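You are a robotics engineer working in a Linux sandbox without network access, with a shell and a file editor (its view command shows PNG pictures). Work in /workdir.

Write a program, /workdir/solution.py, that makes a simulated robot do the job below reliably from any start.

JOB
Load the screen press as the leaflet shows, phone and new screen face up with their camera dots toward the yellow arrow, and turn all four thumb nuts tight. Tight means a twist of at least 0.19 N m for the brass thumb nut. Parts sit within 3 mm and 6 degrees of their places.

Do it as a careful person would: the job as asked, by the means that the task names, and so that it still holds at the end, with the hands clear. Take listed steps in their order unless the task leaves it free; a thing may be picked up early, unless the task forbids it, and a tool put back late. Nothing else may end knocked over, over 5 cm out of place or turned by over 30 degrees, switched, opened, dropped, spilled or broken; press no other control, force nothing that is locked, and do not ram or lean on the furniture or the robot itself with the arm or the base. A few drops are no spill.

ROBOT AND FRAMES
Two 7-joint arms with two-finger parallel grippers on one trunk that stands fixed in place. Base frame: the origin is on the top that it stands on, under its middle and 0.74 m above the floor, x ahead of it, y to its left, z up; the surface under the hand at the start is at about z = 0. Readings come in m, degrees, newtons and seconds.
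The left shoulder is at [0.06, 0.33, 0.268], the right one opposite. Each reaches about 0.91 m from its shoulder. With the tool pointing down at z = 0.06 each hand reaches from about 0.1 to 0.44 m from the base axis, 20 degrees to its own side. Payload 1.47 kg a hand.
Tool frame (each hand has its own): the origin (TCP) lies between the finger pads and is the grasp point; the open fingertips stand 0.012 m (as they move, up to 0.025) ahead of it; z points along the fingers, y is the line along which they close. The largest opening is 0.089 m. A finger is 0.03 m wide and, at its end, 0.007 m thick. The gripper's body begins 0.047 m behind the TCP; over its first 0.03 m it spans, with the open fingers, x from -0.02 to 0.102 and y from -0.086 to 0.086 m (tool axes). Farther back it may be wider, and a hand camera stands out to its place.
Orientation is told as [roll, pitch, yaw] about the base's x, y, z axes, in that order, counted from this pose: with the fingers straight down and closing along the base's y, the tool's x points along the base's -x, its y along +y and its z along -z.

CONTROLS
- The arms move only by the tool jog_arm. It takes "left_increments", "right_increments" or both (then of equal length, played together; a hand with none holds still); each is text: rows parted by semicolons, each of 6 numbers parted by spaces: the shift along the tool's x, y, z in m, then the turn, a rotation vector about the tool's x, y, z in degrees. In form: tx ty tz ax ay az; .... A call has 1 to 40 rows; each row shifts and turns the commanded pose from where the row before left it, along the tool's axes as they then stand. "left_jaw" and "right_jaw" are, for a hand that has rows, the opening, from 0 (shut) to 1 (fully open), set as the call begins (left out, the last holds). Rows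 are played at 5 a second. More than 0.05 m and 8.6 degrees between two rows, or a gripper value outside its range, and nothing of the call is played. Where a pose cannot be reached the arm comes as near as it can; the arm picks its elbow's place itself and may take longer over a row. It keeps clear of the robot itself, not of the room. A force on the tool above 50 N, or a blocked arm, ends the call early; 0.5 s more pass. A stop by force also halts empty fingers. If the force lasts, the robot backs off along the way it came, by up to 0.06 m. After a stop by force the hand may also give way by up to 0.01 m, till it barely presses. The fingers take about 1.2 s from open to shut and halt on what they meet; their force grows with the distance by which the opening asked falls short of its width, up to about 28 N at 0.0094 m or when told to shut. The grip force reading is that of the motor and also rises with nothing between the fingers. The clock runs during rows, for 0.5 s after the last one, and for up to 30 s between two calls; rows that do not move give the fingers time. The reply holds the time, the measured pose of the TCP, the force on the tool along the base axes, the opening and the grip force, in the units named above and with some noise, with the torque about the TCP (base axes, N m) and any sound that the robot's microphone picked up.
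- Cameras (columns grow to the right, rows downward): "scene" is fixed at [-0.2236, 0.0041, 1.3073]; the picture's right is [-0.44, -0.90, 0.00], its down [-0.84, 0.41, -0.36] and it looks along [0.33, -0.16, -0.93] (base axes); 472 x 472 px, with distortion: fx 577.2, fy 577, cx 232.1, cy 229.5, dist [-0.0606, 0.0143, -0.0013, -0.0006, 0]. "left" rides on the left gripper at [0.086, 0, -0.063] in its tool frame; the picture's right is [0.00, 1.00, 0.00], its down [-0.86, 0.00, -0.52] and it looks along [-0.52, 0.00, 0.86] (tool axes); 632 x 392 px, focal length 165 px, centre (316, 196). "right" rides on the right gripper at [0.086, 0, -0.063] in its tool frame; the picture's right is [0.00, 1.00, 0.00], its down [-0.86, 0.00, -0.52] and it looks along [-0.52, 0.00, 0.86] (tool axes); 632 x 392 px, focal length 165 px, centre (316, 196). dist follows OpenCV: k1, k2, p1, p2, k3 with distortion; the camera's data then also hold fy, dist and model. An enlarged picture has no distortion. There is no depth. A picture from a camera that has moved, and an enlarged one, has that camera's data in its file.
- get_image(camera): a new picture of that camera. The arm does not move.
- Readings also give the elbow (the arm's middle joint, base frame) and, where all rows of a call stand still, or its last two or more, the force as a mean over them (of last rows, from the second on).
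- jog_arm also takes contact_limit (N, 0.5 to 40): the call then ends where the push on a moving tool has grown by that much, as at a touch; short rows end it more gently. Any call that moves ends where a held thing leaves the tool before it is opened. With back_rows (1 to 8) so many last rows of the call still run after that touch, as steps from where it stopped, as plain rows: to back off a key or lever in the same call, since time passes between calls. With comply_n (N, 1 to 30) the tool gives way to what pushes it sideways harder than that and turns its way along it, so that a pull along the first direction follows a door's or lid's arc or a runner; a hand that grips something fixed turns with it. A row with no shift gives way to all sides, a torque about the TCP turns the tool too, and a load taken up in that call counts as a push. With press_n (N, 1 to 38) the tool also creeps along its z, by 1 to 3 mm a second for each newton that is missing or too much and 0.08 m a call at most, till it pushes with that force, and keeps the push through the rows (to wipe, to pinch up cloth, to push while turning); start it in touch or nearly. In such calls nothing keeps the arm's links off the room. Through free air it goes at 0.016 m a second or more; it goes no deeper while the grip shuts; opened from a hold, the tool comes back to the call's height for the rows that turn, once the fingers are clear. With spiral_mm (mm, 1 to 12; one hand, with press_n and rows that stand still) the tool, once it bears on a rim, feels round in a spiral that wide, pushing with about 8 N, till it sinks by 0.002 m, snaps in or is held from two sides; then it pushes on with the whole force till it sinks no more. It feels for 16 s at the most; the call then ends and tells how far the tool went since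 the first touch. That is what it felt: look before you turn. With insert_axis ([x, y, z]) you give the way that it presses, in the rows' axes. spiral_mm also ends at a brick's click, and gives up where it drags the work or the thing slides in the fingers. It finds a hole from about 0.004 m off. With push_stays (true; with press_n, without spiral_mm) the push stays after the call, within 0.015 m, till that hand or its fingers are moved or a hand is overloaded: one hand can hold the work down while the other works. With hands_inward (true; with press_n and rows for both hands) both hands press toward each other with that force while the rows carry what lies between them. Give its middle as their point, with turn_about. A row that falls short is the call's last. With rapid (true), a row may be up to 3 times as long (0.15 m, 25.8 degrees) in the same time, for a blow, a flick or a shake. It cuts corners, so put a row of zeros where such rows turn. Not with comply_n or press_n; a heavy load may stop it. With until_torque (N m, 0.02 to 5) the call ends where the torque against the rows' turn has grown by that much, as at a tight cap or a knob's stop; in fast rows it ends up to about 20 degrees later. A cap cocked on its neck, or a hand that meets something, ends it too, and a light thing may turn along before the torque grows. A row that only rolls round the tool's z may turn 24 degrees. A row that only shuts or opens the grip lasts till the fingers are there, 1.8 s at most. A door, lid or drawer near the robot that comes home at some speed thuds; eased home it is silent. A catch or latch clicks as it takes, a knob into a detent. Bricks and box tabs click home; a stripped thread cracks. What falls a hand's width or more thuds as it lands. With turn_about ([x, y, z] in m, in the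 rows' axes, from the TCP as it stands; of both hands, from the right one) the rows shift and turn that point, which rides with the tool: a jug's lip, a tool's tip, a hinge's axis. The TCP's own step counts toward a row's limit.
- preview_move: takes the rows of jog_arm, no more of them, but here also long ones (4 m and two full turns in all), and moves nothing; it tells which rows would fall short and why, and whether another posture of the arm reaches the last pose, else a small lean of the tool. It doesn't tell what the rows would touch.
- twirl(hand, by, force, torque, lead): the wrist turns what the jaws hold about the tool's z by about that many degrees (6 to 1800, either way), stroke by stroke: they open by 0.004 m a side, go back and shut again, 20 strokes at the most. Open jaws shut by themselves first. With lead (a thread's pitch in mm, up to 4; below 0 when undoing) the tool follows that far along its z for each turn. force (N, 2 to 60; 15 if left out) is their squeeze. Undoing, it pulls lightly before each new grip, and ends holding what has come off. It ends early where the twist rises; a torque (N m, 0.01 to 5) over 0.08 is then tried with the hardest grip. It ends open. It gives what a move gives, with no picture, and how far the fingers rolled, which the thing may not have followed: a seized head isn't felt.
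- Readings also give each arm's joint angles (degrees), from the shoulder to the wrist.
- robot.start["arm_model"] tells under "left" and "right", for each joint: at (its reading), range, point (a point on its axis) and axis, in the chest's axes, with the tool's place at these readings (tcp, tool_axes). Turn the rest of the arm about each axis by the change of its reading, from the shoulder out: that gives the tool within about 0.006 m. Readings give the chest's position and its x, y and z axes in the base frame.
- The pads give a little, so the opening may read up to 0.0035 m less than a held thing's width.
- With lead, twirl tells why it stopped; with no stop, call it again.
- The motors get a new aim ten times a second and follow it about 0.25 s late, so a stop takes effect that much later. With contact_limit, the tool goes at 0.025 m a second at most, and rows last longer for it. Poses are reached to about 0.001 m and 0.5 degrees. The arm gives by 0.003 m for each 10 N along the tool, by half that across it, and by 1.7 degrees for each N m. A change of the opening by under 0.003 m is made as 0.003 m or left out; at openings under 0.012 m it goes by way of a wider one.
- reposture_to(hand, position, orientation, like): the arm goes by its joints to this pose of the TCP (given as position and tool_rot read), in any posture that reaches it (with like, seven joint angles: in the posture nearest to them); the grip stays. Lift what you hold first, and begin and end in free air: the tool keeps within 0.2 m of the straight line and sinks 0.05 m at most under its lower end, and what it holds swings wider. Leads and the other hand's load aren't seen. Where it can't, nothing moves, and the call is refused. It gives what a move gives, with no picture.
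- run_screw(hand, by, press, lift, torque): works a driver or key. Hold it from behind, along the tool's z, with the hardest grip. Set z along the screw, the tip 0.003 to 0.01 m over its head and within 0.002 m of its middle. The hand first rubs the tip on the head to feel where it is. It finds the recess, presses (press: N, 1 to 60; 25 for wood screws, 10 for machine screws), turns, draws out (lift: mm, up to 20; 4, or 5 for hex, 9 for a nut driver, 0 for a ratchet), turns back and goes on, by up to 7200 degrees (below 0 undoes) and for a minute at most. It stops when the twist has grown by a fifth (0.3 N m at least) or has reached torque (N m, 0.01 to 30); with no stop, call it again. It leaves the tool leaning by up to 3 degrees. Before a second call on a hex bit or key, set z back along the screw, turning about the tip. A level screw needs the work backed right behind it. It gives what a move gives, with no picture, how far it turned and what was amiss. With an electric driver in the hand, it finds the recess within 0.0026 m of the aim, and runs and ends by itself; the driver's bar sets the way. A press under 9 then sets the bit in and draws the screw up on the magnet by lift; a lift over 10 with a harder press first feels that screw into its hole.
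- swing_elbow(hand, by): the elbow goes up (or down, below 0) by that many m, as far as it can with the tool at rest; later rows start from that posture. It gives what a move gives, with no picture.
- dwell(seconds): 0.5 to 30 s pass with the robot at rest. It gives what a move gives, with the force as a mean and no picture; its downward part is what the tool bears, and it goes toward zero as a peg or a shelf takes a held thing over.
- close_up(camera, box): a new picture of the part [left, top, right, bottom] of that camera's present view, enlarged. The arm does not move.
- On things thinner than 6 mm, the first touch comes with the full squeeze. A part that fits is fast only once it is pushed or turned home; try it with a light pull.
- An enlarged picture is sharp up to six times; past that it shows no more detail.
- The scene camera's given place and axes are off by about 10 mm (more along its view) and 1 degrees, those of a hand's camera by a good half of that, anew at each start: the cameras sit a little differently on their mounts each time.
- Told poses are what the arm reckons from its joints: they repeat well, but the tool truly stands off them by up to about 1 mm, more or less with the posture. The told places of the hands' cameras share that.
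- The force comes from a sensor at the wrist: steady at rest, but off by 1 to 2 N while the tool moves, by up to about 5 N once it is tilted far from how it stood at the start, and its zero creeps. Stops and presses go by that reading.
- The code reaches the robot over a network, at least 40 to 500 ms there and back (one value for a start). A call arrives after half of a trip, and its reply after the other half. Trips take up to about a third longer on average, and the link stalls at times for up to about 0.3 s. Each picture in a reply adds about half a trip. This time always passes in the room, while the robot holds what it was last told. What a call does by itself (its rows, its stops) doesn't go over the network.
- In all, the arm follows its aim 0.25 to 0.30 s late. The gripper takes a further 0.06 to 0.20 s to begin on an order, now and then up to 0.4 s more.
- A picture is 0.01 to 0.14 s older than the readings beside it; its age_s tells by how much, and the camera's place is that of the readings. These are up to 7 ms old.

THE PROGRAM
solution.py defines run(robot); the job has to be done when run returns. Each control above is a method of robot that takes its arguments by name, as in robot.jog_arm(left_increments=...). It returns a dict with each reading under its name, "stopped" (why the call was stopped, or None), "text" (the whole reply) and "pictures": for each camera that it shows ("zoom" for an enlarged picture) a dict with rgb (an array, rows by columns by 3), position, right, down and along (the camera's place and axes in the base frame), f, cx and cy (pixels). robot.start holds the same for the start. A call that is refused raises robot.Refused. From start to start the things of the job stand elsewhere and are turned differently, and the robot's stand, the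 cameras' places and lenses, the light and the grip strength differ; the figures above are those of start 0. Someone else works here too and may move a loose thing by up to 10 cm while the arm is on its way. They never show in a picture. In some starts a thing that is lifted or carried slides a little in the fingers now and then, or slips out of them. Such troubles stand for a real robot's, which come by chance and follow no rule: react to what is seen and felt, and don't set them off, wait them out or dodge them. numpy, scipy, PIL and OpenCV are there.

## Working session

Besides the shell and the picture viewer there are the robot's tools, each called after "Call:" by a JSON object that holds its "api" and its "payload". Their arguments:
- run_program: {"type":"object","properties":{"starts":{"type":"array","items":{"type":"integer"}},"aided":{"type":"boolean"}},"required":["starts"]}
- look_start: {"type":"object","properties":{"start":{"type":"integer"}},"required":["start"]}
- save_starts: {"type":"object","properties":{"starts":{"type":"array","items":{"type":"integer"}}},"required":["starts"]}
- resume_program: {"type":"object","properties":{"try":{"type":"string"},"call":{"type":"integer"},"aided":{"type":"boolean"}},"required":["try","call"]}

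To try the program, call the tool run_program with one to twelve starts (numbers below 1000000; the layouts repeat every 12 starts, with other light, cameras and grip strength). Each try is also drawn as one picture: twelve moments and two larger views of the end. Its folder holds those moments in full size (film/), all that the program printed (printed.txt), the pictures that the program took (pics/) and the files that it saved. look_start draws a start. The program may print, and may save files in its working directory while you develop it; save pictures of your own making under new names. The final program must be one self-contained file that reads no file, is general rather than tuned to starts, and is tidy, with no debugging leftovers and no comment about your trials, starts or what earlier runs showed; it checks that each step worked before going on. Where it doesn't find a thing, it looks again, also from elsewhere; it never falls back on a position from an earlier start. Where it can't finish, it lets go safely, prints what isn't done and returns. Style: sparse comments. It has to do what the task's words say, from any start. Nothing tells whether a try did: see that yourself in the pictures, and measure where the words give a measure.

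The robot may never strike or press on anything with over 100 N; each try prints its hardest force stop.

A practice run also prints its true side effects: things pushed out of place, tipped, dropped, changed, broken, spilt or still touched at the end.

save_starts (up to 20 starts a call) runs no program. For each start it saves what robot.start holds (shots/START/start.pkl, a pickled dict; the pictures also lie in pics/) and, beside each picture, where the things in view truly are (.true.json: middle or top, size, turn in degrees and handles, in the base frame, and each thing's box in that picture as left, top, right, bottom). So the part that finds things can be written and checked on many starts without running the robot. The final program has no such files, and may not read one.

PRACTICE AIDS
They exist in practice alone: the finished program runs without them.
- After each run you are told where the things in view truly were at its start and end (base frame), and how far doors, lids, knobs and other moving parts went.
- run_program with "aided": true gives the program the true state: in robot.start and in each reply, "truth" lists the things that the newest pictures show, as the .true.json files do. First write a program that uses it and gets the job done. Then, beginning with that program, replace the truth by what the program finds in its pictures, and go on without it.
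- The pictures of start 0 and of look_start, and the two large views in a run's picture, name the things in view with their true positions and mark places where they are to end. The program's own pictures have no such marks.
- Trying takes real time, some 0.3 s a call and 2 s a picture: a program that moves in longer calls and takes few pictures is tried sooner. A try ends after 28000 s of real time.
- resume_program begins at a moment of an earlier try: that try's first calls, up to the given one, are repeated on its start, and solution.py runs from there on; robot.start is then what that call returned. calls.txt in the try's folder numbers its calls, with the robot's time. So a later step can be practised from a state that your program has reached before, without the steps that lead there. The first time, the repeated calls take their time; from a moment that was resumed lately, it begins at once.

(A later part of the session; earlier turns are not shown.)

Call:
{"api": "run_program", "payload": {"starts": [212,213,214,215,216,217,218,219,220,221,222,223], "aided": true}}

```text
start 212: the program ran to its end; ended at 2252 s after 1351 calls; force stops 0; side effects: none; picture: runs/040_start212/film.png
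truly, at the start (base frame, m): blue bed mat middle [0.166, -0.048, 0.015], turned -98.0 degrees; purple phone body middle [0.178, 0.041, 0.017], turned -98.0 degrees; new glass screen middle [0.192, -0.302, 0.014], turned -90.0 degrees; yellow cushion pad middle [0.192, -0.392, 0.015], turned -90.0 degrees; silver pressure plate middle [0.192, -0.482, 0.017], turned -90.0 degrees; red stop peg middle [0.406, -0.195, 0.016], turned 41.0 degrees; white spacer sleeve middle [0.219, 0.257, 0.012], turned -44.0 degrees; red stop peg middle [0.393, -0.227, 0.016], turned 47.0 degrees; white spacer sleeve middle [0.396, -0.096, 0.012], turned 115.0 degrees; red stop peg middle [0.325, 0.104, 0.021], turned 5.0 degrees; white spacer sleeve middle [0.366, -0.174, 0.012], turned 102.0 degrees; red stop peg middle [0.42, -0.346, 0.016], turned 39.0 degrees; white spacer sleeve middle [0.467, 0.035, 0.012], turned 154.0 degrees; green cross bar middle [0.31, -0.324, 0.017], turned -90.0 degrees; green cross bar middle [0.352, -0.323, 0.017], turned -90.0 degrees; orange job token middle [0.219, 0.169, 0.016], turned -95.0 degrees
truly, at the end (base frame, m): blue bed mat middle [0.232, -0.173, 0.018], turned -90.0 degrees; purple phone body middle [0.232, -0.172, 0.023], turned -90.0 degrees; new glass screen middle [0.231, -0.172, 0.028], turned -90.0 degrees; yellow cushion pad middle [0.261, -0.26, 0.021], turned 34.0 degrees; silver pressure plate middle [0.233, -0.169, 0.033], turned -92.0 degrees; red stop peg middle [0.258, -0.138, 0.022], turned -10.0 degrees; white spacer sleeve middle [0.277, -0.123, 0.028], turned 155.0 degrees; red stop peg middle [0.206, -0.206, 0.022], turned 101.0 degrees; white spacer sleeve middle [0.277, -0.221, 0.028], turned 31.0 degrees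; red stop peg middle [0.299, -0.154, 0.022], turned -15.0 degrees; white spacer sleeve middle [0.187, -0.221, 0.028], turned -138.0 degrees; red stop peg middle [0.165, -0.19, 0.022], turned 94.0 degrees; white spacer sleeve middle [0.187, -0.123, 0.028], turned 86.0 degrees; green cross bar middle [0.237, -0.113, 0.028], turned -128.0 degrees; green cross bar middle [0.186, -0.171, 0.045], turned 90.0 degrees; orange job token middle [0.153, -0.13, 0.019], turned -105.0 degrees
GIVEN UP cushion pad
Counter({'forced drop': 5, 'the fingers meet something beside the cush': 5, 'there is no way to grip the phone': 2, 'the fingers do not close on the cushion pa': 1, 'stopped in row 5 (right hand): the held th': 1, 'the cross bar is not where it was': 1, 'there is no way to grip the cross bar': 1})

start 213: the program ran to its end; ended at 2255 s after 1508 calls; force stops 0; side effects: none; picture: runs/040_start213/film.png
truly, at the start (base frame, m): blue bed mat middle [0.192, -0.042, 0.015], turned -90.0 degrees; purple phone body middle [0.192, 0.048, 0.017], turned -90.0 degrees; new glass screen middle [0.192, -0.302, 0.014], turned -90.0 degrees; yellow cushion pad middle [0.192, -0.392, 0.015], turned -90.0 degrees; silver pressure plate middle [0.192, -0.482, 0.017], turned -90.0 degrees; red stop peg middle [0.379, -0.145, 0.016], turned -96.0 degrees; white spacer sleeve middle [0.399, -0.049, 0.017], turned 103.0 degrees; red stop peg middle [0.284, 0.137, 0.016], turned 170.0 degrees; white spacer sleeve middle [0.408, -0.181, 0.012], turned -119.0 degrees; red stop peg middle [0.367, -0.112, 0.016], turned 49.0 degrees; white spacer sleeve middle [0.028, -0.139, 0.012], turned -2.0 degrees; red stop peg middle [0.174, 0.198, 0.016], turned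 -7.0 degrees; white spacer sleeve middle [0.057, -0.193, 0.012], turned -172.0 degrees; green cross bar middle [0.305, -0.324, 0.017], turned -85.0 degrees; green cross bar middle [0.346, -0.32, 0.017], turned -85.0 degrees; orange job token middle [0.226, 0.181, 0.016], turned -92.0 degrees
truly, at the end (base frame, m): blue bed mat middle [0.206, -0.078, 0.01], turned 91.0 degrees; purple phone body middle [0.232, -0.172, 0.02], turned -90.0 degrees; new glass screen middle [0.232, -0.171, 0.025], turned -90.0 degrees; yellow cushion pad middle [0.233, -0.172, 0.028], turned -90.0 degrees; silver pressure plate middle [0.23, -0.171, 0.034], turned -90.0 degrees; red stop peg middle [0.3, -0.154, 0.022], turned -82.0 degrees; white spacer sleeve middle [0.276, -0.123, 0.028], turned 74.0 degrees; red stop peg middle [0.206, -0.206, 0.022], turned -152.0 degrees; white spacer sleeve middle [0.276, -0.221, 0.028], turned 130.0 degrees; red stop peg middle [0.165, -0.19, 0.022], turned 64.0 degrees; red stop peg middle [0.258, -0.138, 0.022], turned -133.0 degrees; green cross bar middle [0.186, -0.172, 0.045], turned -90.0 degrees; green cross bar middle [0.299, -0.191, 0.036], turned -80.0 degrees; orange job token middle [0.226, 0.181, 0.016], turned -92.0 degrees; brass thumb nut middle [0.187, -0.221, 0.061], turned -122.0 degrees; brass thumb nut middle [0.187, -0.123, 0.061], turned -68.0 degrees
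GIVEN UP bed mat
GIVEN UP red peg
GIVEN UP cross bar
Stopped: cap. Not done: 1 x job token.
Counter({'the fingers meet something beside the bed ': 7, 'forced drop': 6, 'there is no way to grip the cross bar': 6, 'the fingers do not close on the bed mat': 2, 'stopped in row 6 (right hand): the held th': 2, 'there is no way to grip the bed mat': 1, 'the fingers do not close on the white slee': 1})

start 214: the program ran to its end; ended at 2236 s after 1509 calls; force stops 0; side effects: none; picture: runs/040_start214/film.png
truly, at the start (base frame, m): blue bed mat middle [0.195, -0.041, 0.015], turned -91.0 degrees; purple phone body middle [0.198, 0.049, 0.017], turned -91.0 degrees; new glass screen middle [0.195, -0.294, 0.014], turned -92.0 degrees; yellow cushion pad middle [0.192, -0.384, 0.015], turned -92.0 degrees; silver pressure plate middle [0.188, -0.474, 0.017], turned -92.0 degrees; white spacer sleeve middle [0.099, -0.069, 0.012], turned 10.0 degrees; red stop peg middle [0.297, 0.224, 0.016], turned -61.0 degrees; white spacer sleeve middle [0.041, 0.109, 0.012], turned -167.0 degrees; red stop peg middle [0.331, 0.119, 0.016], turned 155.0 degrees; white spacer sleeve middle [0.405, 0.085, 0.012], turned 166.0 degrees; green cross bar middle [0.303, -0.337, 0.017], turned -90.0 degrees; green cross bar middle [0.345, -0.337, 0.017], turned -90.0 degrees; orange job token middle [0.295, 0.174, 0.016], turned -78.0 degrees; brass thumb nut middle [0.398, -0.523, 0.007], turned 166.0 degrees; brass thumb nut middle [0.294, -0.576, 0.007], turned 69.0 degrees; brass thumb nut middle [0.133, -0.579, 0.007], turned 55.0 degrees
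truly, at the end (base frame, m): purple phone body middle [0.23, -0.173, 0.023], turned -90.0 degrees; new glass screen middle [0.23, -0.172, 0.028], turned -88.0 degrees; yellow cushion pad middle [0.231, -0.172, 0.031], turned -88.0 degrees; silver pressure plate middle [0.232, -0.171, 0.037], turned 93.0 degrees; red stop peg middle [0.205, -0.206, 0.022], turned 117.0 degrees; red stop peg middle [0.297, -0.152, 0.022], turned -99.0 degrees; red stop peg middle [0.256, -0.137, 0.022], turned 46.0 degrees; white spacer sleeve middle [0.275, -0.122, 0.028], turned -148.0 degrees; white spacer sleeve middle [0.276, -0.219, 0.028], turned -79.0 degrees; green cross bar middle [0.275, -0.17, 0.045], turned -89.0 degrees; green cross bar middle [0.186, -0.172, 0.045], turned -89.0 degrees; orange job token middle [0.295, 0.174, 0.016], turned -78.0 degrees; brass thumb nut middle [0.398, -0.523, 0.007], turned 166.0 degrees; brass thumb nut middle [0.277, -0.219, 0.061], turned 152.0 degrees; brass thumb nut middle [0.187, -0.221, 0.061], turned 166.0 degrees; brass thumb nut middle [0.364, -0.178, 0.007], turned 84.0 degrees
Stopped: cap. Not done: 2 x thumb nut, 1 x job token.
Counter({'forced drop': 7, 'the fingers do not close on the bed mat': 5, 'stopped in row 3 (right hand): the held th': 2, 'the cross bar does not go in': 1})

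start 215: the program ran to its end; ended at 2491 s after 1402 calls; force stops 0; side effects: none; picture: runs/040_start215/film.png
truly, at the start (base frame, m): blue bed mat middle [0.177, -0.055, 0.015], turned -90.0 degrees; purple phone body middle [0.177, 0.035, 0.017], turned -90.0 degrees; new glass screen middle [0.192, -0.302, 0.014], turned -90.0 degrees; yellow cushion pad middle [0.192, -0.392, 0.015], turned -90.0 degrees; silver pressure plate middle [0.192, -0.482, 0.017], turned -90.0 degrees; red stop peg middle [0.396, -0.201, 0.016], turned -71.0 degrees; white spacer sleeve middle [0.368, -0.135, 0.012], turned -15.0 degrees; red stop peg middle [0.401, 0.182, 0.016], turned 76.0 degrees; white spacer sleeve middle [0.271, 0.162, 0.012], turned -125.0 degrees; red stop peg middle [0.175, 0.109, 0.016], turned -71.0 degrees; white spacer sleeve middle [0.219, 0.148, 0.012], turned -3.0 degrees; red stop peg middle [0.396, -0.01, 0.016], turned 108.0 degrees; white spacer sleeve middle [0.366, -0.199, 0.012], turned 76.0 degrees; green cross bar middle [0.35, -0.328, 0.017], turned -89.0 degrees; green cross bar middle [0.392, -0.327, 0.017], turned -89.0 degrees; orange job token middle [0.124, 0.167, 0.016], turned -76.0 degrees
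truly, at the end (base frame, m): blue bed mat middle [0.231, -0.172, 0.018], turned -90.0 degrees; purple phone body middle [0.232, -0.171, 0.023], turned -90.0 degrees; new glass screen middle [0.232, -0.171, 0.028], turned -90.0 degrees; yellow cushion pad middle [0.231, -0.171, 0.031], turned 90.0 degrees; silver pressure plate middle [0.232, -0.171, 0.037], turned 90.0 degrees; red stop peg middle [0.165, -0.19, 0.022], turned -64.0 degrees; white spacer sleeve middle [0.278, -0.221, 0.028], turned 148.0 degrees; red stop peg middle [0.298, -0.154, 0.022], turned 26.0 degrees; white spacer sleeve middle [0.277, -0.123, 0.028], turned -99.0 degrees; red stop peg middle [0.258, -0.138, 0.022], turned -152.0 degrees; white spacer sleeve middle [0.187, -0.123, 0.028], turned -30.0 degrees; red stop peg middle [0.206, -0.206, 0.022], turned 19.0 degrees; white spacer sleeve middle [0.187, -0.221, 0.028], turned -132.0 degrees; green cross bar middle [0.186, -0.172, 0.045], turned -90.0 degrees; green cross bar middle [0.31, -0.191, 0.02], turned -101.0 degrees; orange job token middle [0.151, -0.13, 0.019], turned -56.0 degrees
GIVEN UP cross bar
Counter({'forced drop': 6, 'there is no way to grip the cross bar': 4, 'forced flip': 1, 'the fingers meet something beside the cros': 1, 'the fingers do not close on the cross bar': 1})

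start 216: the program ran to its end; ended at 1860 s after 1259 calls; force stops 0; side effects: none; picture: runs/040_start216/film.png
truly, at the start (base frame, m): blue bed mat middle [0.158, -0.048, 0.015], turned -97.0 degrees; purple phone body middle [0.169, 0.041, 0.017], turned -97.0 degrees; new glass screen middle [0.204, -0.288, 0.014], turned -88.0 degrees; yellow cushion pad middle [0.207, -0.378, 0.015], turned -88.0 degrees; silver pressure plate middle [0.209, -0.468, 0.017], turned -88.0 degrees; red stop peg middle [0.144, 0.192, 0.016], turned 143.0 degrees; white spacer sleeve middle [0.41, 0.131, 0.012], turned -44.0 degrees; red stop peg middle [0.35, 0.111, 0.016], turned 143.0 degrees; white spacer sleeve middle [0.367, -0.12, 0.012], turned -63.0 degrees; red stop peg middle [0.41, 0.028, 0.016], turned -141.0 degrees; white spacer sleeve middle [0.397, -0.193, 0.012], turned 171.0 degrees; white spacer sleeve middle [0.284, 0.131, 0.012], turned 174.0 degrees; green cross bar middle [0.311, -0.332, 0.017], turned -90.0 degrees; green cross bar middle [0.353, -0.332, 0.017], turned -90.0 degrees; orange job token middle [0.186, 0.144, 0.016], turned -82.0 degrees; brass thumb nut middle [0.171, -0.568, 0.007], turned -131.0 degrees
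truly, at the end (base frame, m): blue bed mat middle [0.234, -0.173, 0.018], turned -89.0 degrees; purple phone body middle [0.234, -0.174, 0.023], turned -89.0 degrees; new glass screen middle [0.232, -0.174, 0.028], turned -90.0 degrees; yellow cushion pad middle [0.234, -0.171, 0.031], turned -89.0 degrees; silver pressure plate middle [0.234, -0.171, 0.037], turned -89.0 degrees; red stop peg middle [0.3, -0.154, 0.022], turned 65.0 degrees; white spacer sleeve middle [0.187, -0.125, 0.028], turned -88.0 degrees; red stop peg middle [0.258, -0.138, 0.022], turned 47.0 degrees; white spacer sleeve middle [0.279, -0.221, 0.028], turned -60.0 degrees; red stop peg middle [0.209, -0.208, 0.022], turned 117.0 degrees; white spacer sleeve middle [0.189, -0.223, 0.028], turned -71.0 degrees; red stop peg middle [0.167, -0.193, 0.022], turned -145.0 degrees; white spacer sleeve middle [0.277, -0.123, 0.028], turned 174.0 degrees; green cross bar middle [0.278, -0.172, 0.045], turned -88.0 degrees; green cross bar middle [0.189, -0.174, 0.045], turned -89.0 degrees; orange job token middle [0.152, -0.133, 0.019], turned -76.0 degrees
Counter({'forced drop': 5, 'the fingers do not close on the red peg': 1, 'the white sleeve does not go in': 1})

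start 217: the program ran to its end; ended at 2548 s after 1521 calls; force stops 0; side effects: none; picture: runs/040_start217/film.png
truly, at the start (base frame, m): blue bed mat middle [0.18, -0.038, 0.015], turned -77.0 degrees; purple phone body middle [0.16, 0.05, 0.017], turned -77.0 degrees; new glass screen middle [0.191, -0.292, 0.014], turned -89.0 degrees; yellow cushion pad middle [0.192, -0.382, 0.015], turned -89.0 degrees; silver pressure plate middle [0.193, -0.472, 0.017], turned -89.0 degrees; red stop peg middle [0.287, 0.178, 0.016], turned 96.0 degrees; white spacer sleeve middle [0.399, 0.088, 0.012], turned 40.0 degrees; red stop peg middle [0.367, -0.127, 0.016], turned -165.0 degrees; white spacer sleeve middle [0.231, 0.165, 0.012], turned 122.0 degrees; red stop peg middle [0.304, 0.118, 0.016], turned 75.0 degrees; white spacer sleeve middle [0.334, 0.153, 0.012], turned -42.0 degrees; red stop peg middle [0.409, -0.086, 0.016], turned 143.0 degrees; white spacer sleeve middle [0.387, -0.187, 0.012], turned -34.0 degrees; green cross bar middle [0.298, -0.343, 0.017], turned -91.0 degrees; green cross bar middle [0.34, -0.343, 0.017], turned -91.0 degrees; orange job token middle [0.146, 0.139, 0.016], turned -92.0 degrees
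truly, at the end (base frame, m): blue bed mat middle [0.183, -0.07, 0.012], turned -79.0 degrees; purple phone body middle [0.232, -0.172, 0.02], turned -91.0 degrees; new glass screen middle [0.234, -0.175, 0.025], turned -101.0 degrees; yellow cushion pad middle [0.348, -0.221, 0.016], turned -134.0 degrees; silver pressure plate middle [0.193, -0.472, 0.017], turned -89.0 degrees; red stop peg middle [0.298, -0.154, 0.022], turned 117.0 degrees; white spacer sleeve middle [0.399, 0.088, 0.012], turned 39.0 degrees; red stop peg middle [0.166, -0.19, 0.022], turned -143.0 degrees; white spacer sleeve middle [0.231, 0.165, 0.012], turned 122.0 degrees; red stop peg middle [0.258, -0.139, 0.022], turned 117.0 degrees; white spacer sleeve middle [0.334, 0.153, 0.012], turned -42.0 degrees; red stop peg middle [0.206, -0.205, 0.022], turned 137.0 degrees; white spacer sleeve middle [0.387, -0.187, 0.012], turned -34.0 degrees; green cross bar middle [0.298, -0.342, 0.017], turned -91.0 degrees; green cross bar middle [0.34, -0.343, 0.017], turned -91.0 degrees; orange job token middle [0.146, 0.139, 0.016], turned -92.0 degrees
GIVEN UP bed mat
GIVEN UP phone
GIVEN UP new screen
Stopped: cap. Not done: 1 x cushion pad, 1 x pressure plate, 4 x white sleeve, 2 x cross bar, 4 x thumb nut, 1 x job token.
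Counter({'the fingers meet something beside the bed ': 6, 'there is no way to grip the new screen': 6, 'forced drop': 5, 'the cushion pad does not go in': 5, 'the fingers meet something beside the red ': 2, 'stopped in row 7 (left hand): the held thi': 1, 'the fingers do not close on the bed mat': 1, 'stopped in row 12 (right hand): the held t': 1, 'stopped in row 11 (right hand): the held t': 1})

start 218: the program ran to its end; ended at 2189 s after 1495 calls; force stops 2, the hardest at 50 N; side effects: none; picture: runs/040_start218/film.png
truly, at the start (base frame, m): blue bed mat middle [0.192, -0.042, 0.015], turned -90.0 degrees; purple phone body middle [0.192, 0.048, 0.017], turned -90.0 degrees; new glass screen middle [0.196, -0.318, 0.014], turned -91.0 degrees; yellow cushion pad middle [0.194, -0.408, 0.015], turned -91.0 degrees; silver pressure plate middle [0.192, -0.498, 0.017], turned -91.0 degrees; white spacer sleeve middle [0.197, 0.182, 0.012], turned -122.0 degrees; white spacer sleeve middle [0.143, 0.258, 0.012], turned -56.0 degrees; red stop peg middle [0.437, 0.121, 0.016], turned 4.0 degrees; white spacer sleeve middle [0.406, 0.068, 0.012], turned 43.0 degrees; white spacer sleeve middle [0.375, -0.219, 0.012], turned -68.0 degrees; green cross bar middle [0.31, -0.321, 0.017], turned -94.0 degrees; green cross bar middle [0.351, -0.324, 0.017], turned -94.0 degrees; orange job token middle [0.082, 0.068, 0.016], turned -107.0 degrees; brass thumb nut middle [0.437, -0.381, 0.007], turned 83.0 degrees; brass thumb nut middle [-0.013, -0.218, 0.007], turned -101.0 degrees; brass thumb nut middle [0.323, -0.437, 0.012], turned 121.0 degrees
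truly, at the end (base frame, m): blue bed mat middle [0.233, -0.172, 0.018], turned -90.0 degrees; purple phone body middle [0.232, -0.173, 0.023], turned -90.0 degrees; new glass screen middle [0.233, -0.174, 0.028], turned -92.0 degrees; yellow cushion pad middle [0.232, -0.174, 0.031], turned -92.0 degrees; silver pressure plate middle [0.232, -0.175, 0.037], turned -92.0 degrees; red stop peg middle [0.299, -0.154, 0.022], turned -116.0 degrees; white spacer sleeve middle [0.187, -0.123, 0.028], turned 17.0 degrees; white spacer sleeve middle [0.277, -0.123, 0.028], turned -125.0 degrees; red stop peg middle [0.258, -0.138, 0.022], turned 29.0 degrees; white spacer sleeve middle [0.277, -0.221, 0.028], turned 158.0 degrees; red stop peg middle [0.206, -0.206, 0.022], turned -40.0 degrees; white spacer sleeve middle [0.187, -0.222, 0.028], turned -166.0 degrees; green cross bar middle [0.278, -0.172, 0.045], turned -90.0 degrees; green cross bar middle [0.187, -0.173, 0.045], turned -90.0 degrees; orange job token middle [0.251, -0.121, 0.019], turned -150.0 degrees; brass thumb nut middle [0.277, -0.221, 0.061], turned 115.0 degrees
GIVEN UP job token
Counter({'forced drop': 6, 'the fingers meet something beside the job ': 4, 'stopped in row 3 (right hand): the force o': 2, 'the fingers meet something beside the whit': 1, 'the white sleeve is not where it was': 1, 'the fingers meet something beside the cros': 1})

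start 219: the program ran to its end; ended at 2315 s after 1511 calls; force stops 0; side effects: none; picture: runs/040_start219/film.png
truly, at the start (base frame, m): blue bed mat middle [0.149, -0.043, 0.015], turned -99.0 degrees; purple phone body middle [0.164, 0.046, 0.017], turned -99.0 degrees; new glass screen middle [0.185, -0.285, 0.014], turned -90.0 degrees; yellow cushion pad middle [0.185, -0.375, 0.015], turned -90.0 degrees; silver pressure plate middle [0.186, -0.465, 0.017], turned -90.0 degrees; red stop peg middle [0.397, -0.095, 0.016], turned -47.0 degrees; white spacer sleeve middle [0.436, 0.146, 0.012], turned 135.0 degrees; red stop peg middle [0.401, -0.257, 0.016], turned 118.0 degrees; white spacer sleeve middle [0.271, -0.058, 0.012], turned -147.0 degrees; red stop peg middle [0.415, 0.008, 0.016], turned -9.0 degrees; white spacer sleeve middle [0.314, 0.219, 0.012], turned 121.0 degrees; red stop peg middle [0.402, 0.06, 0.016], turned -92.0 degrees; white spacer sleeve middle [0.4, -0.148, 0.012], turned -17.0 degrees; green cross bar middle [0.296, -0.334, 0.017], turned -86.0 degrees; green cross bar middle [0.337, -0.331, 0.017], turned -86.0 degrees; orange job token middle [0.343, 0.159, 0.016], turned -80.0 degrees
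truly, at the end (base frame, m): yellow cushion pad middle [0.231, -0.174, 0.031], turned -92.0 degrees; silver pressure plate middle [0.233, -0.171, 0.037], turned 90.0 degrees; red stop peg middle [0.206, -0.206, 0.022], turned -27.0 degrees; white spacer sleeve middle [0.187, -0.123, 0.028], turned 27.0 degrees; red stop peg middle [0.164, -0.19, 0.022], turned 170.0 degrees; white spacer sleeve middle [0.276, -0.221, 0.028], turned -3.0 degrees; red stop peg middle [0.258, -0.138, 0.022], turned -81.0 degrees; white spacer sleeve middle [0.277, -0.123, 0.028], turned 64.0 degrees; red stop peg middle [0.299, -0.154, 0.022], turned -113.0 degrees; white spacer sleeve middle [0.187, -0.221, 0.028], turned 137.0 degrees; green cross bar middle [0.187, -0.172, 0.045], turned -90.0 degrees; green cross bar middle [0.276, -0.171, 0.045], turned -90.0 degrees; orange job token middle [0.151, -0.13, 0.019], turned -143.0 degrees; brass thumb nut middle [0.187, -0.123, 0.061], turned 133.0 degrees; brass thumb nut middle [0.277, -0.123, 0.061], turned -128.0 degrees; brass thumb nut middle [0.187, -0.221, 0.061], turned 148.0 degrees
Stopped: cap. Not done: 1 x job token.
Counter({'forced drop': 6, 'the fingers do not close on the cushion pa': 2, 'stopped in row 14 (left hand): the held th': 1, 'stopped in row 3 (right hand): the held th': 1, 'stopped in row 12 (right hand): the held t': 1, 'the cross bar is not where it was': 1, 'the fingers meet something beside the thum': 1})

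start 220: the program ran to its end; ended at 2551 s after 1511 calls; force stops 0; side effects: none; picture: runs/040_start220/film.png
truly, at the start (base frame, m): blue bed mat middle [0.192, -0.042, 0.015], turned -90.0 degrees; purple phone body middle [0.192, 0.048, 0.017], turned -90.0 degrees; new glass screen middle [0.195, -0.319, 0.014], turned -88.0 degrees; yellow cushion pad middle [0.198, -0.409, 0.015], turned -88.0 degrees; silver pressure plate middle [0.201, -0.498, 0.017], turned -88.0 degrees; red stop peg middle [0.355, -0.1, 0.016], turned 157.0 degrees; white spacer sleeve middle [0.001, -0.093, 0.012], turned 72.0 degrees; red stop peg middle [0.453, 0.07, 0.016], turned 65.0 degrees; white spacer sleeve middle [0.4, 0.111, 0.012], turned 138.0 degrees; red stop peg middle [0.377, -0.147, 0.016], turned -130.0 degrees; white spacer sleeve middle [0.23, 0.201, 0.012], turned -171.0 degrees; red stop peg middle [0.193, 0.211, 0.016], turned -45.0 degrees; white spacer sleeve middle [0.408, -0.127, 0.012], turned -102.0 degrees; green cross bar middle [0.32, -0.329, 0.017], turned -84.0 degrees; green cross bar middle [0.362, -0.324, 0.017], turned -84.0 degrees; orange job token middle [0.14, 0.151, 0.016], turned -80.0 degrees
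truly, at the end (base frame, m): blue bed mat middle [0.231, -0.172, 0.018], turned -90.0 degrees; purple phone body middle [0.231, -0.172, 0.023], turned -90.0 degrees; new glass screen middle [0.232, -0.172, 0.028], turned -90.0 degrees; yellow cushion pad middle [0.231, -0.172, 0.031], turned -89.0 degrees; silver pressure plate middle [0.273, -0.274, 0.019], turned -75.0 degrees; red stop peg middle [0.206, -0.205, 0.022], turned 62.0 degrees; white spacer sleeve middle [0.277, -0.22, 0.028], turned 84.0 degrees; red stop peg middle [0.258, -0.138, 0.022], turned -74.0 degrees; white spacer sleeve middle [0.186, -0.123, 0.028], turned 88.0 degrees; red stop peg middle [0.165, -0.19, 0.022], turned -109.0 degrees; white spacer sleeve middle [0.187, -0.221, 0.028], turned 24.0 degrees; green cross bar middle [0.277, -0.172, 0.045], turned -90.0 degrees; green cross bar middle [0.186, -0.172, 0.045], turned -90.0 degrees; orange job token middle [0.14, 0.151, 0.016], turned -80.0 degrees; brass thumb nut middle [0.401, -0.404, 0.007], turned 102.0 degrees; brass thumb nut middle [0.187, -0.221, 0.061], turned 92.0 degrees
GIVEN UP pressure plate
Stopped: cap. Not done: 3 x thumb nut, 1 x job token.
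Counter({'the fingers meet something beside the pres': 6, 'there is no way to grip the pressure plate': 6, 'forced drop': 5, 'the right arm fell short': 2, 'forced flip': 1, 'the cross bar is not where it was': 1, 'stopped in row 6 (right hand): the held th': 1, 'row 1 steps farther than a row can; nothin': 1})

start 221: the program ran to its end; ended at 2322 s after 1410 calls; force stops 0; side effects: none; picture: runs/040_start221/film.png
truly, at the start (base frame, m): blue bed mat middle [0.194, -0.057, 0.015], turned -88.0 degrees; purple phone body middle [0.191, 0.033, 0.017], turned -88.0 degrees; new glass screen middle [0.192, -0.302, 0.014], turned -90.0 degrees; yellow cushion pad middle [0.192, -0.392, 0.015], turned -90.0 degrees; silver pressure plate middle [0.192, -0.482, 0.017], turned -90.0 degrees; white spacer sleeve middle [0.391, -0.243, 0.012], turned 28.0 degrees; red stop peg middle [0.369, -0.142, 0.016], turned 75.0 degrees; white spacer sleeve middle [0.088, 0.098, 0.012], turned 96.0 degrees; red stop peg middle [0.355, -0.211, 0.016], turned -55.0 degrees; white spacer sleeve middle [0.339, 0.095, 0.017], turned 125.0 degrees; red stop peg middle [0.306, -0.078, 0.016], turned 171.0 degrees; white spacer sleeve middle [0.41, -0.29, 0.012], turned -179.0 degrees; green cross bar middle [0.311, -0.332, 0.017], turned -90.0 degrees; green cross bar middle [0.353, -0.332, 0.017], turned -90.0 degrees; orange job token middle [0.289, 0.165, 0.016], turned -98.0 degrees; brass thumb nut middle [0.079, -0.216, 0.007], turned 161.0 degrees
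truly, at the end (base frame, m): blue bed mat middle [0.232, -0.172, 0.018], turned -91.0 degrees; purple phone body middle [0.233, -0.171, 0.023], turned -90.0 degrees; new glass screen middle [0.23, -0.256, 0.016], turned -90.0 degrees; yellow cushion pad middle [0.231, -0.172, 0.029], turned -90.0 degrees; silver pressure plate middle [0.231, -0.172, 0.035], turned 90.0 degrees; red stop peg middle [0.206, -0.206, 0.022], turned 7.0 degrees; white spacer sleeve middle [0.277, -0.221, 0.031], turned -92.0 degrees; red stop peg middle [0.258, -0.138, 0.022], turned -4.0 degrees; red stop peg middle [0.165, -0.19, 0.022], turned -18.0 degrees; white spacer sleeve middle [0.187, -0.123, 0.028], turned 75.0 degrees; red stop peg middle [0.299, -0.154, 0.022], turned 167.0 degrees; white spacer sleeve middle [0.187, -0.221, 0.031], turned -65.0 degrees; green cross bar middle [0.277, -0.171, 0.046], turned -90.0 degrees; green cross bar middle [0.187, -0.171, 0.046], turned -90.0 degrees; orange job token middle [0.152, -0.131, 0.019], turned 74.0 degrees; brass thumb nut middle [0.187, -0.123, 0.061], turned 142.0 degrees
GIVEN UP new screen
Counter({'forced drop': 6, 'the fingers do not close on the new screen': 6, 'the white sleeve has moved': 1, 'stopped in row 5 (right hand): the held th': 1})

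start 222: the program ran to its end; ended at 2400 s after 1534 calls; force stops 0; side effects: none; picture: runs/040_start222/film.png
truly, at the start (base frame, m): blue bed mat middle [0.13, -0.029, 0.015], turned -95.0 degrees; purple phone body middle [0.137, 0.061, 0.017], turned -95.0 degrees; new glass screen middle [0.188, -0.299, 0.014], turned -88.0 degrees; yellow cushion pad middle [0.192, -0.389, 0.015], turned -88.0 degrees; silver pressure plate middle [0.196, -0.479, 0.017], turned -88.0 degrees; red stop peg middle [0.418, -0.008, 0.016], turned -38.0 degrees; white spacer sleeve middle [0.239, -0.008, 0.012], turned 97.0 degrees; red stop peg middle [0.422, -0.04, 0.016], turned 74.0 degrees; white spacer sleeve middle [0.405, 0.09, 0.012], turned 79.0 degrees; red stop peg middle [0.416, -0.251, 0.016], turned 66.0 degrees; white spacer sleeve middle [0.423, -0.317, 0.012], turned 174.0 degrees; red stop peg middle [0.408, -0.104, 0.016], turned -17.0 degrees; white spacer sleeve middle [0.134, 0.153, 0.012], turned 119.0 degrees; green cross bar middle [0.312, -0.363, 0.017], turned -85.0 degrees; green cross bar middle [0.353, -0.36, 0.017], turned -85.0 degrees; orange job token middle [0.252, 0.124, 0.016], turned -108.0 degrees
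truly, at the end (base frame, m): blue bed mat middle [0.204, -0.09, 0.014], turned -94.0 degrees; purple phone body middle [0.231, -0.172, 0.02], turned -90.0 degrees; new glass screen middle [0.232, -0.174, 0.025], turned -92.0 degrees; yellow cushion pad middle [0.231, -0.174, 0.028], turned -92.0 degrees; silver pressure plate middle [0.231, -0.174, 0.034], turned -91.0 degrees; red stop peg middle [0.299, -0.154, 0.022], turned -58.0 degrees; white spacer sleeve middle [0.276, -0.221, 0.028], turned -144.0 degrees; white spacer sleeve middle [0.187, -0.123, 0.034], turned -11.0 degrees; red stop peg middle [0.164, -0.19, 0.022], turned 114.0 degrees; white spacer sleeve middle [0.187, -0.22, 0.028], turned 47.0 degrees; red stop peg middle [0.206, -0.206, 0.022], turned 23.0 degrees; white spacer sleeve middle [0.277, -0.123, 0.028], turned -111.0 degrees; green cross bar middle [0.186, -0.173, 0.048], turned -90.0 degrees; green cross bar middle [0.277, -0.172, 0.045], turned -91.0 degrees; orange job token middle [0.252, 0.124, 0.016], turned -108.0 degrees; brass thumb nut middle [0.277, -0.221, 0.061], turned 117.0 degrees
GIVEN UP bed mat
Stopped: cap. Not done: 1 x thumb nut, 1 x job token.
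Counter({'there is no way to grip the bed mat': 6, 'forced drop': 5, 'forced flip': 1, 'stopped in row 4 (left hand): the held thi': 1})

start 223: the program crashed; ended at 1426 s after 947 calls; force stops 0; side effects: none; picture: runs/040_start223/film.png
truly, at the start (base frame, m): blue bed mat middle [0.192, -0.042, 0.015], turned -90.0 degrees; purple phone body middle [0.192, 0.048, 0.017], turned -90.0 degrees; new glass screen middle [0.192, -0.302, 0.014], turned -90.0 degrees; yellow cushion pad middle [0.192, -0.392, 0.015], turned -90.0 degrees; silver pressure plate middle [0.192, -0.482, 0.017], turned -90.0 degrees; red stop peg middle [0.285, 0.121, 0.016], turned 177.0 degrees; white spacer sleeve middle [0.387, -0.215, 0.012], turned 132.0 degrees; red stop peg middle [0.207, 0.215, 0.016], turned 124.0 degrees; white spacer sleeve middle [0.084, -0.024, 0.012], turned 150.0 degrees; red stop peg middle [0.085, -0.226, 0.016], turned 0.0 degrees; white spacer sleeve middle [0.234, 0.117, 0.012], turned 165.0 degrees; red stop peg middle [0.071, 0.11, 0.016], turned -13.0 degrees; white spacer sleeve middle [0.412, 0.011, 0.012], turned 8.0 degrees; green cross bar middle [0.352, -0.326, 0.017], turned -104.0 degrees; green cross bar middle [0.393, -0.336, 0.017], turned -104.0 degrees; orange job token middle [0.279, 0.185, 0.016], turned -122.0 degrees
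truly, at the end (base frame, m): blue bed mat middle [0.231, -0.171, 0.018], turned -90.0 degrees; purple phone body middle [0.233, -0.171, 0.023], turned -91.0 degrees; new glass screen middle [0.234, -0.17, 0.028], turned -91.0 degrees; yellow cushion pad middle [0.234, -0.169, 0.031], turned -91.0 degrees; silver pressure plate middle [0.234, -0.17, 0.037], turned -91.0 degrees; red stop peg middle [0.258, -0.137, 0.022], turned 63.0 degrees; white spacer sleeve middle [0.188, -0.221, 0.028], turned -26.0 degrees; red stop peg middle [0.3, -0.154, 0.022], turned 89.0 degrees; white spacer sleeve middle [0.277, -0.122, 0.028], turned -160.0 degrees; red stop peg middle [0.165, -0.19, 0.022], turned -46.0 degrees; white spacer sleeve middle [0.187, -0.123, 0.028], turned 131.0 degrees; red stop peg middle [0.206, -0.206, 0.022], turned -168.0 degrees; white spacer sleeve middle [0.278, -0.221, 0.028], turned 139.0 degrees; green cross bar middle [0.253, -0.166, 0.05], turned -102.0 degrees; green cross bar middle [0.186, -0.171, 0.045], turned -90.0 degrees; orange job token middle [0.279, 0.185, 0.016], turned -122.0 degrees
Counter({'forced drop': 4})
Traceback (most recent call last):
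  File "solution.py", line 2175, in run
    _run(robot)
    ~~~~^^^^^^^
  File "solution.py", line 2065, in run
    job.work()
    ~~~~~~~~^^
  File "solution.py", line 2041, in work
    self.persist(self.advance)
    ~~~~~~~~~~~~^^^^^^^^^^^^^^
  File "solution.py", line 1981, in persist
    return step(*arguments)
  File "solution.py", line 2168, in advance
    if self.todo: _advance(self)
                  ~~~~~~~~^^^^^^
  File "solution.py", line 2034, in advance
    self.fit_part(due)
    ~~~~~~~~~~~~~^^^^^
  File "solution.py", line 1991, in fit_part
    arm = self.pick(part, None if part.face_down else place)
  File "solution.py", line 2136, in pick
    arm = _pick(self, part, place)
  File "solution.py", line 1691, in pick
    way = self.reach(self.grip_plans(part, place), 'grip the ' + kind.name)
  File "solution.py", line 1642, in reach
    for way in itertools.islice(ways, 40):
               ~~~~~~~~~~~~~~~~^^^^^^^^^^
  File "solution.py", line 1630, in grip_plans
    for way in itertools.islice(self.grips(arm, part, plain_grips(part, leans, floor), wrists, .002), 8):
                                ~~~~~~~~~~^^^^^^^^^^^^^^^^^^^^^^^^^^^^^^^^^^^^^^^^^^^^^^^^^^^^^^^^^^
  File "solution.py", line 1608, in grips
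    for cost, pose in poses:
                      ^^^^^
  File "solution.py", line 1194, in plain_grips
    roll = 0 if kind.round else math.degrees(math.asin(part.R[2, 1]))
                                             ~~~~~~~~~^^^^^^^^^^^^^^
ValueError: math domain error
```

```bash
cd /workdir && ls && wc -l src/* && cat build.sh && ls runs | tail -5
```

```text
__pycache__
build.sh
dev
old
pics
runs
shots
solution.py
src
start0
v
   420 src/a_motion.py
    95 src/b_camera.py
   317 src/c_parts.py
   305 src/d_find.py
    53 src/dev.py
   934 src/e_job.py
  2124 total
#!/bin/bash
cd /workdir
if [ "$1" = final ]; then cat src/[a-z]_*.py | grep -v '#DEV' | sed -E 's/^    (.*)  #DEDENT$/\1/' > solution.py
else cat src/[a-z]_*.py src/dev.py $1 > solution.py; fi
python -m py_compile solution.py && wc -l solution.py
040_start219
040_start220
040_start221
040_start222
040_start223
```

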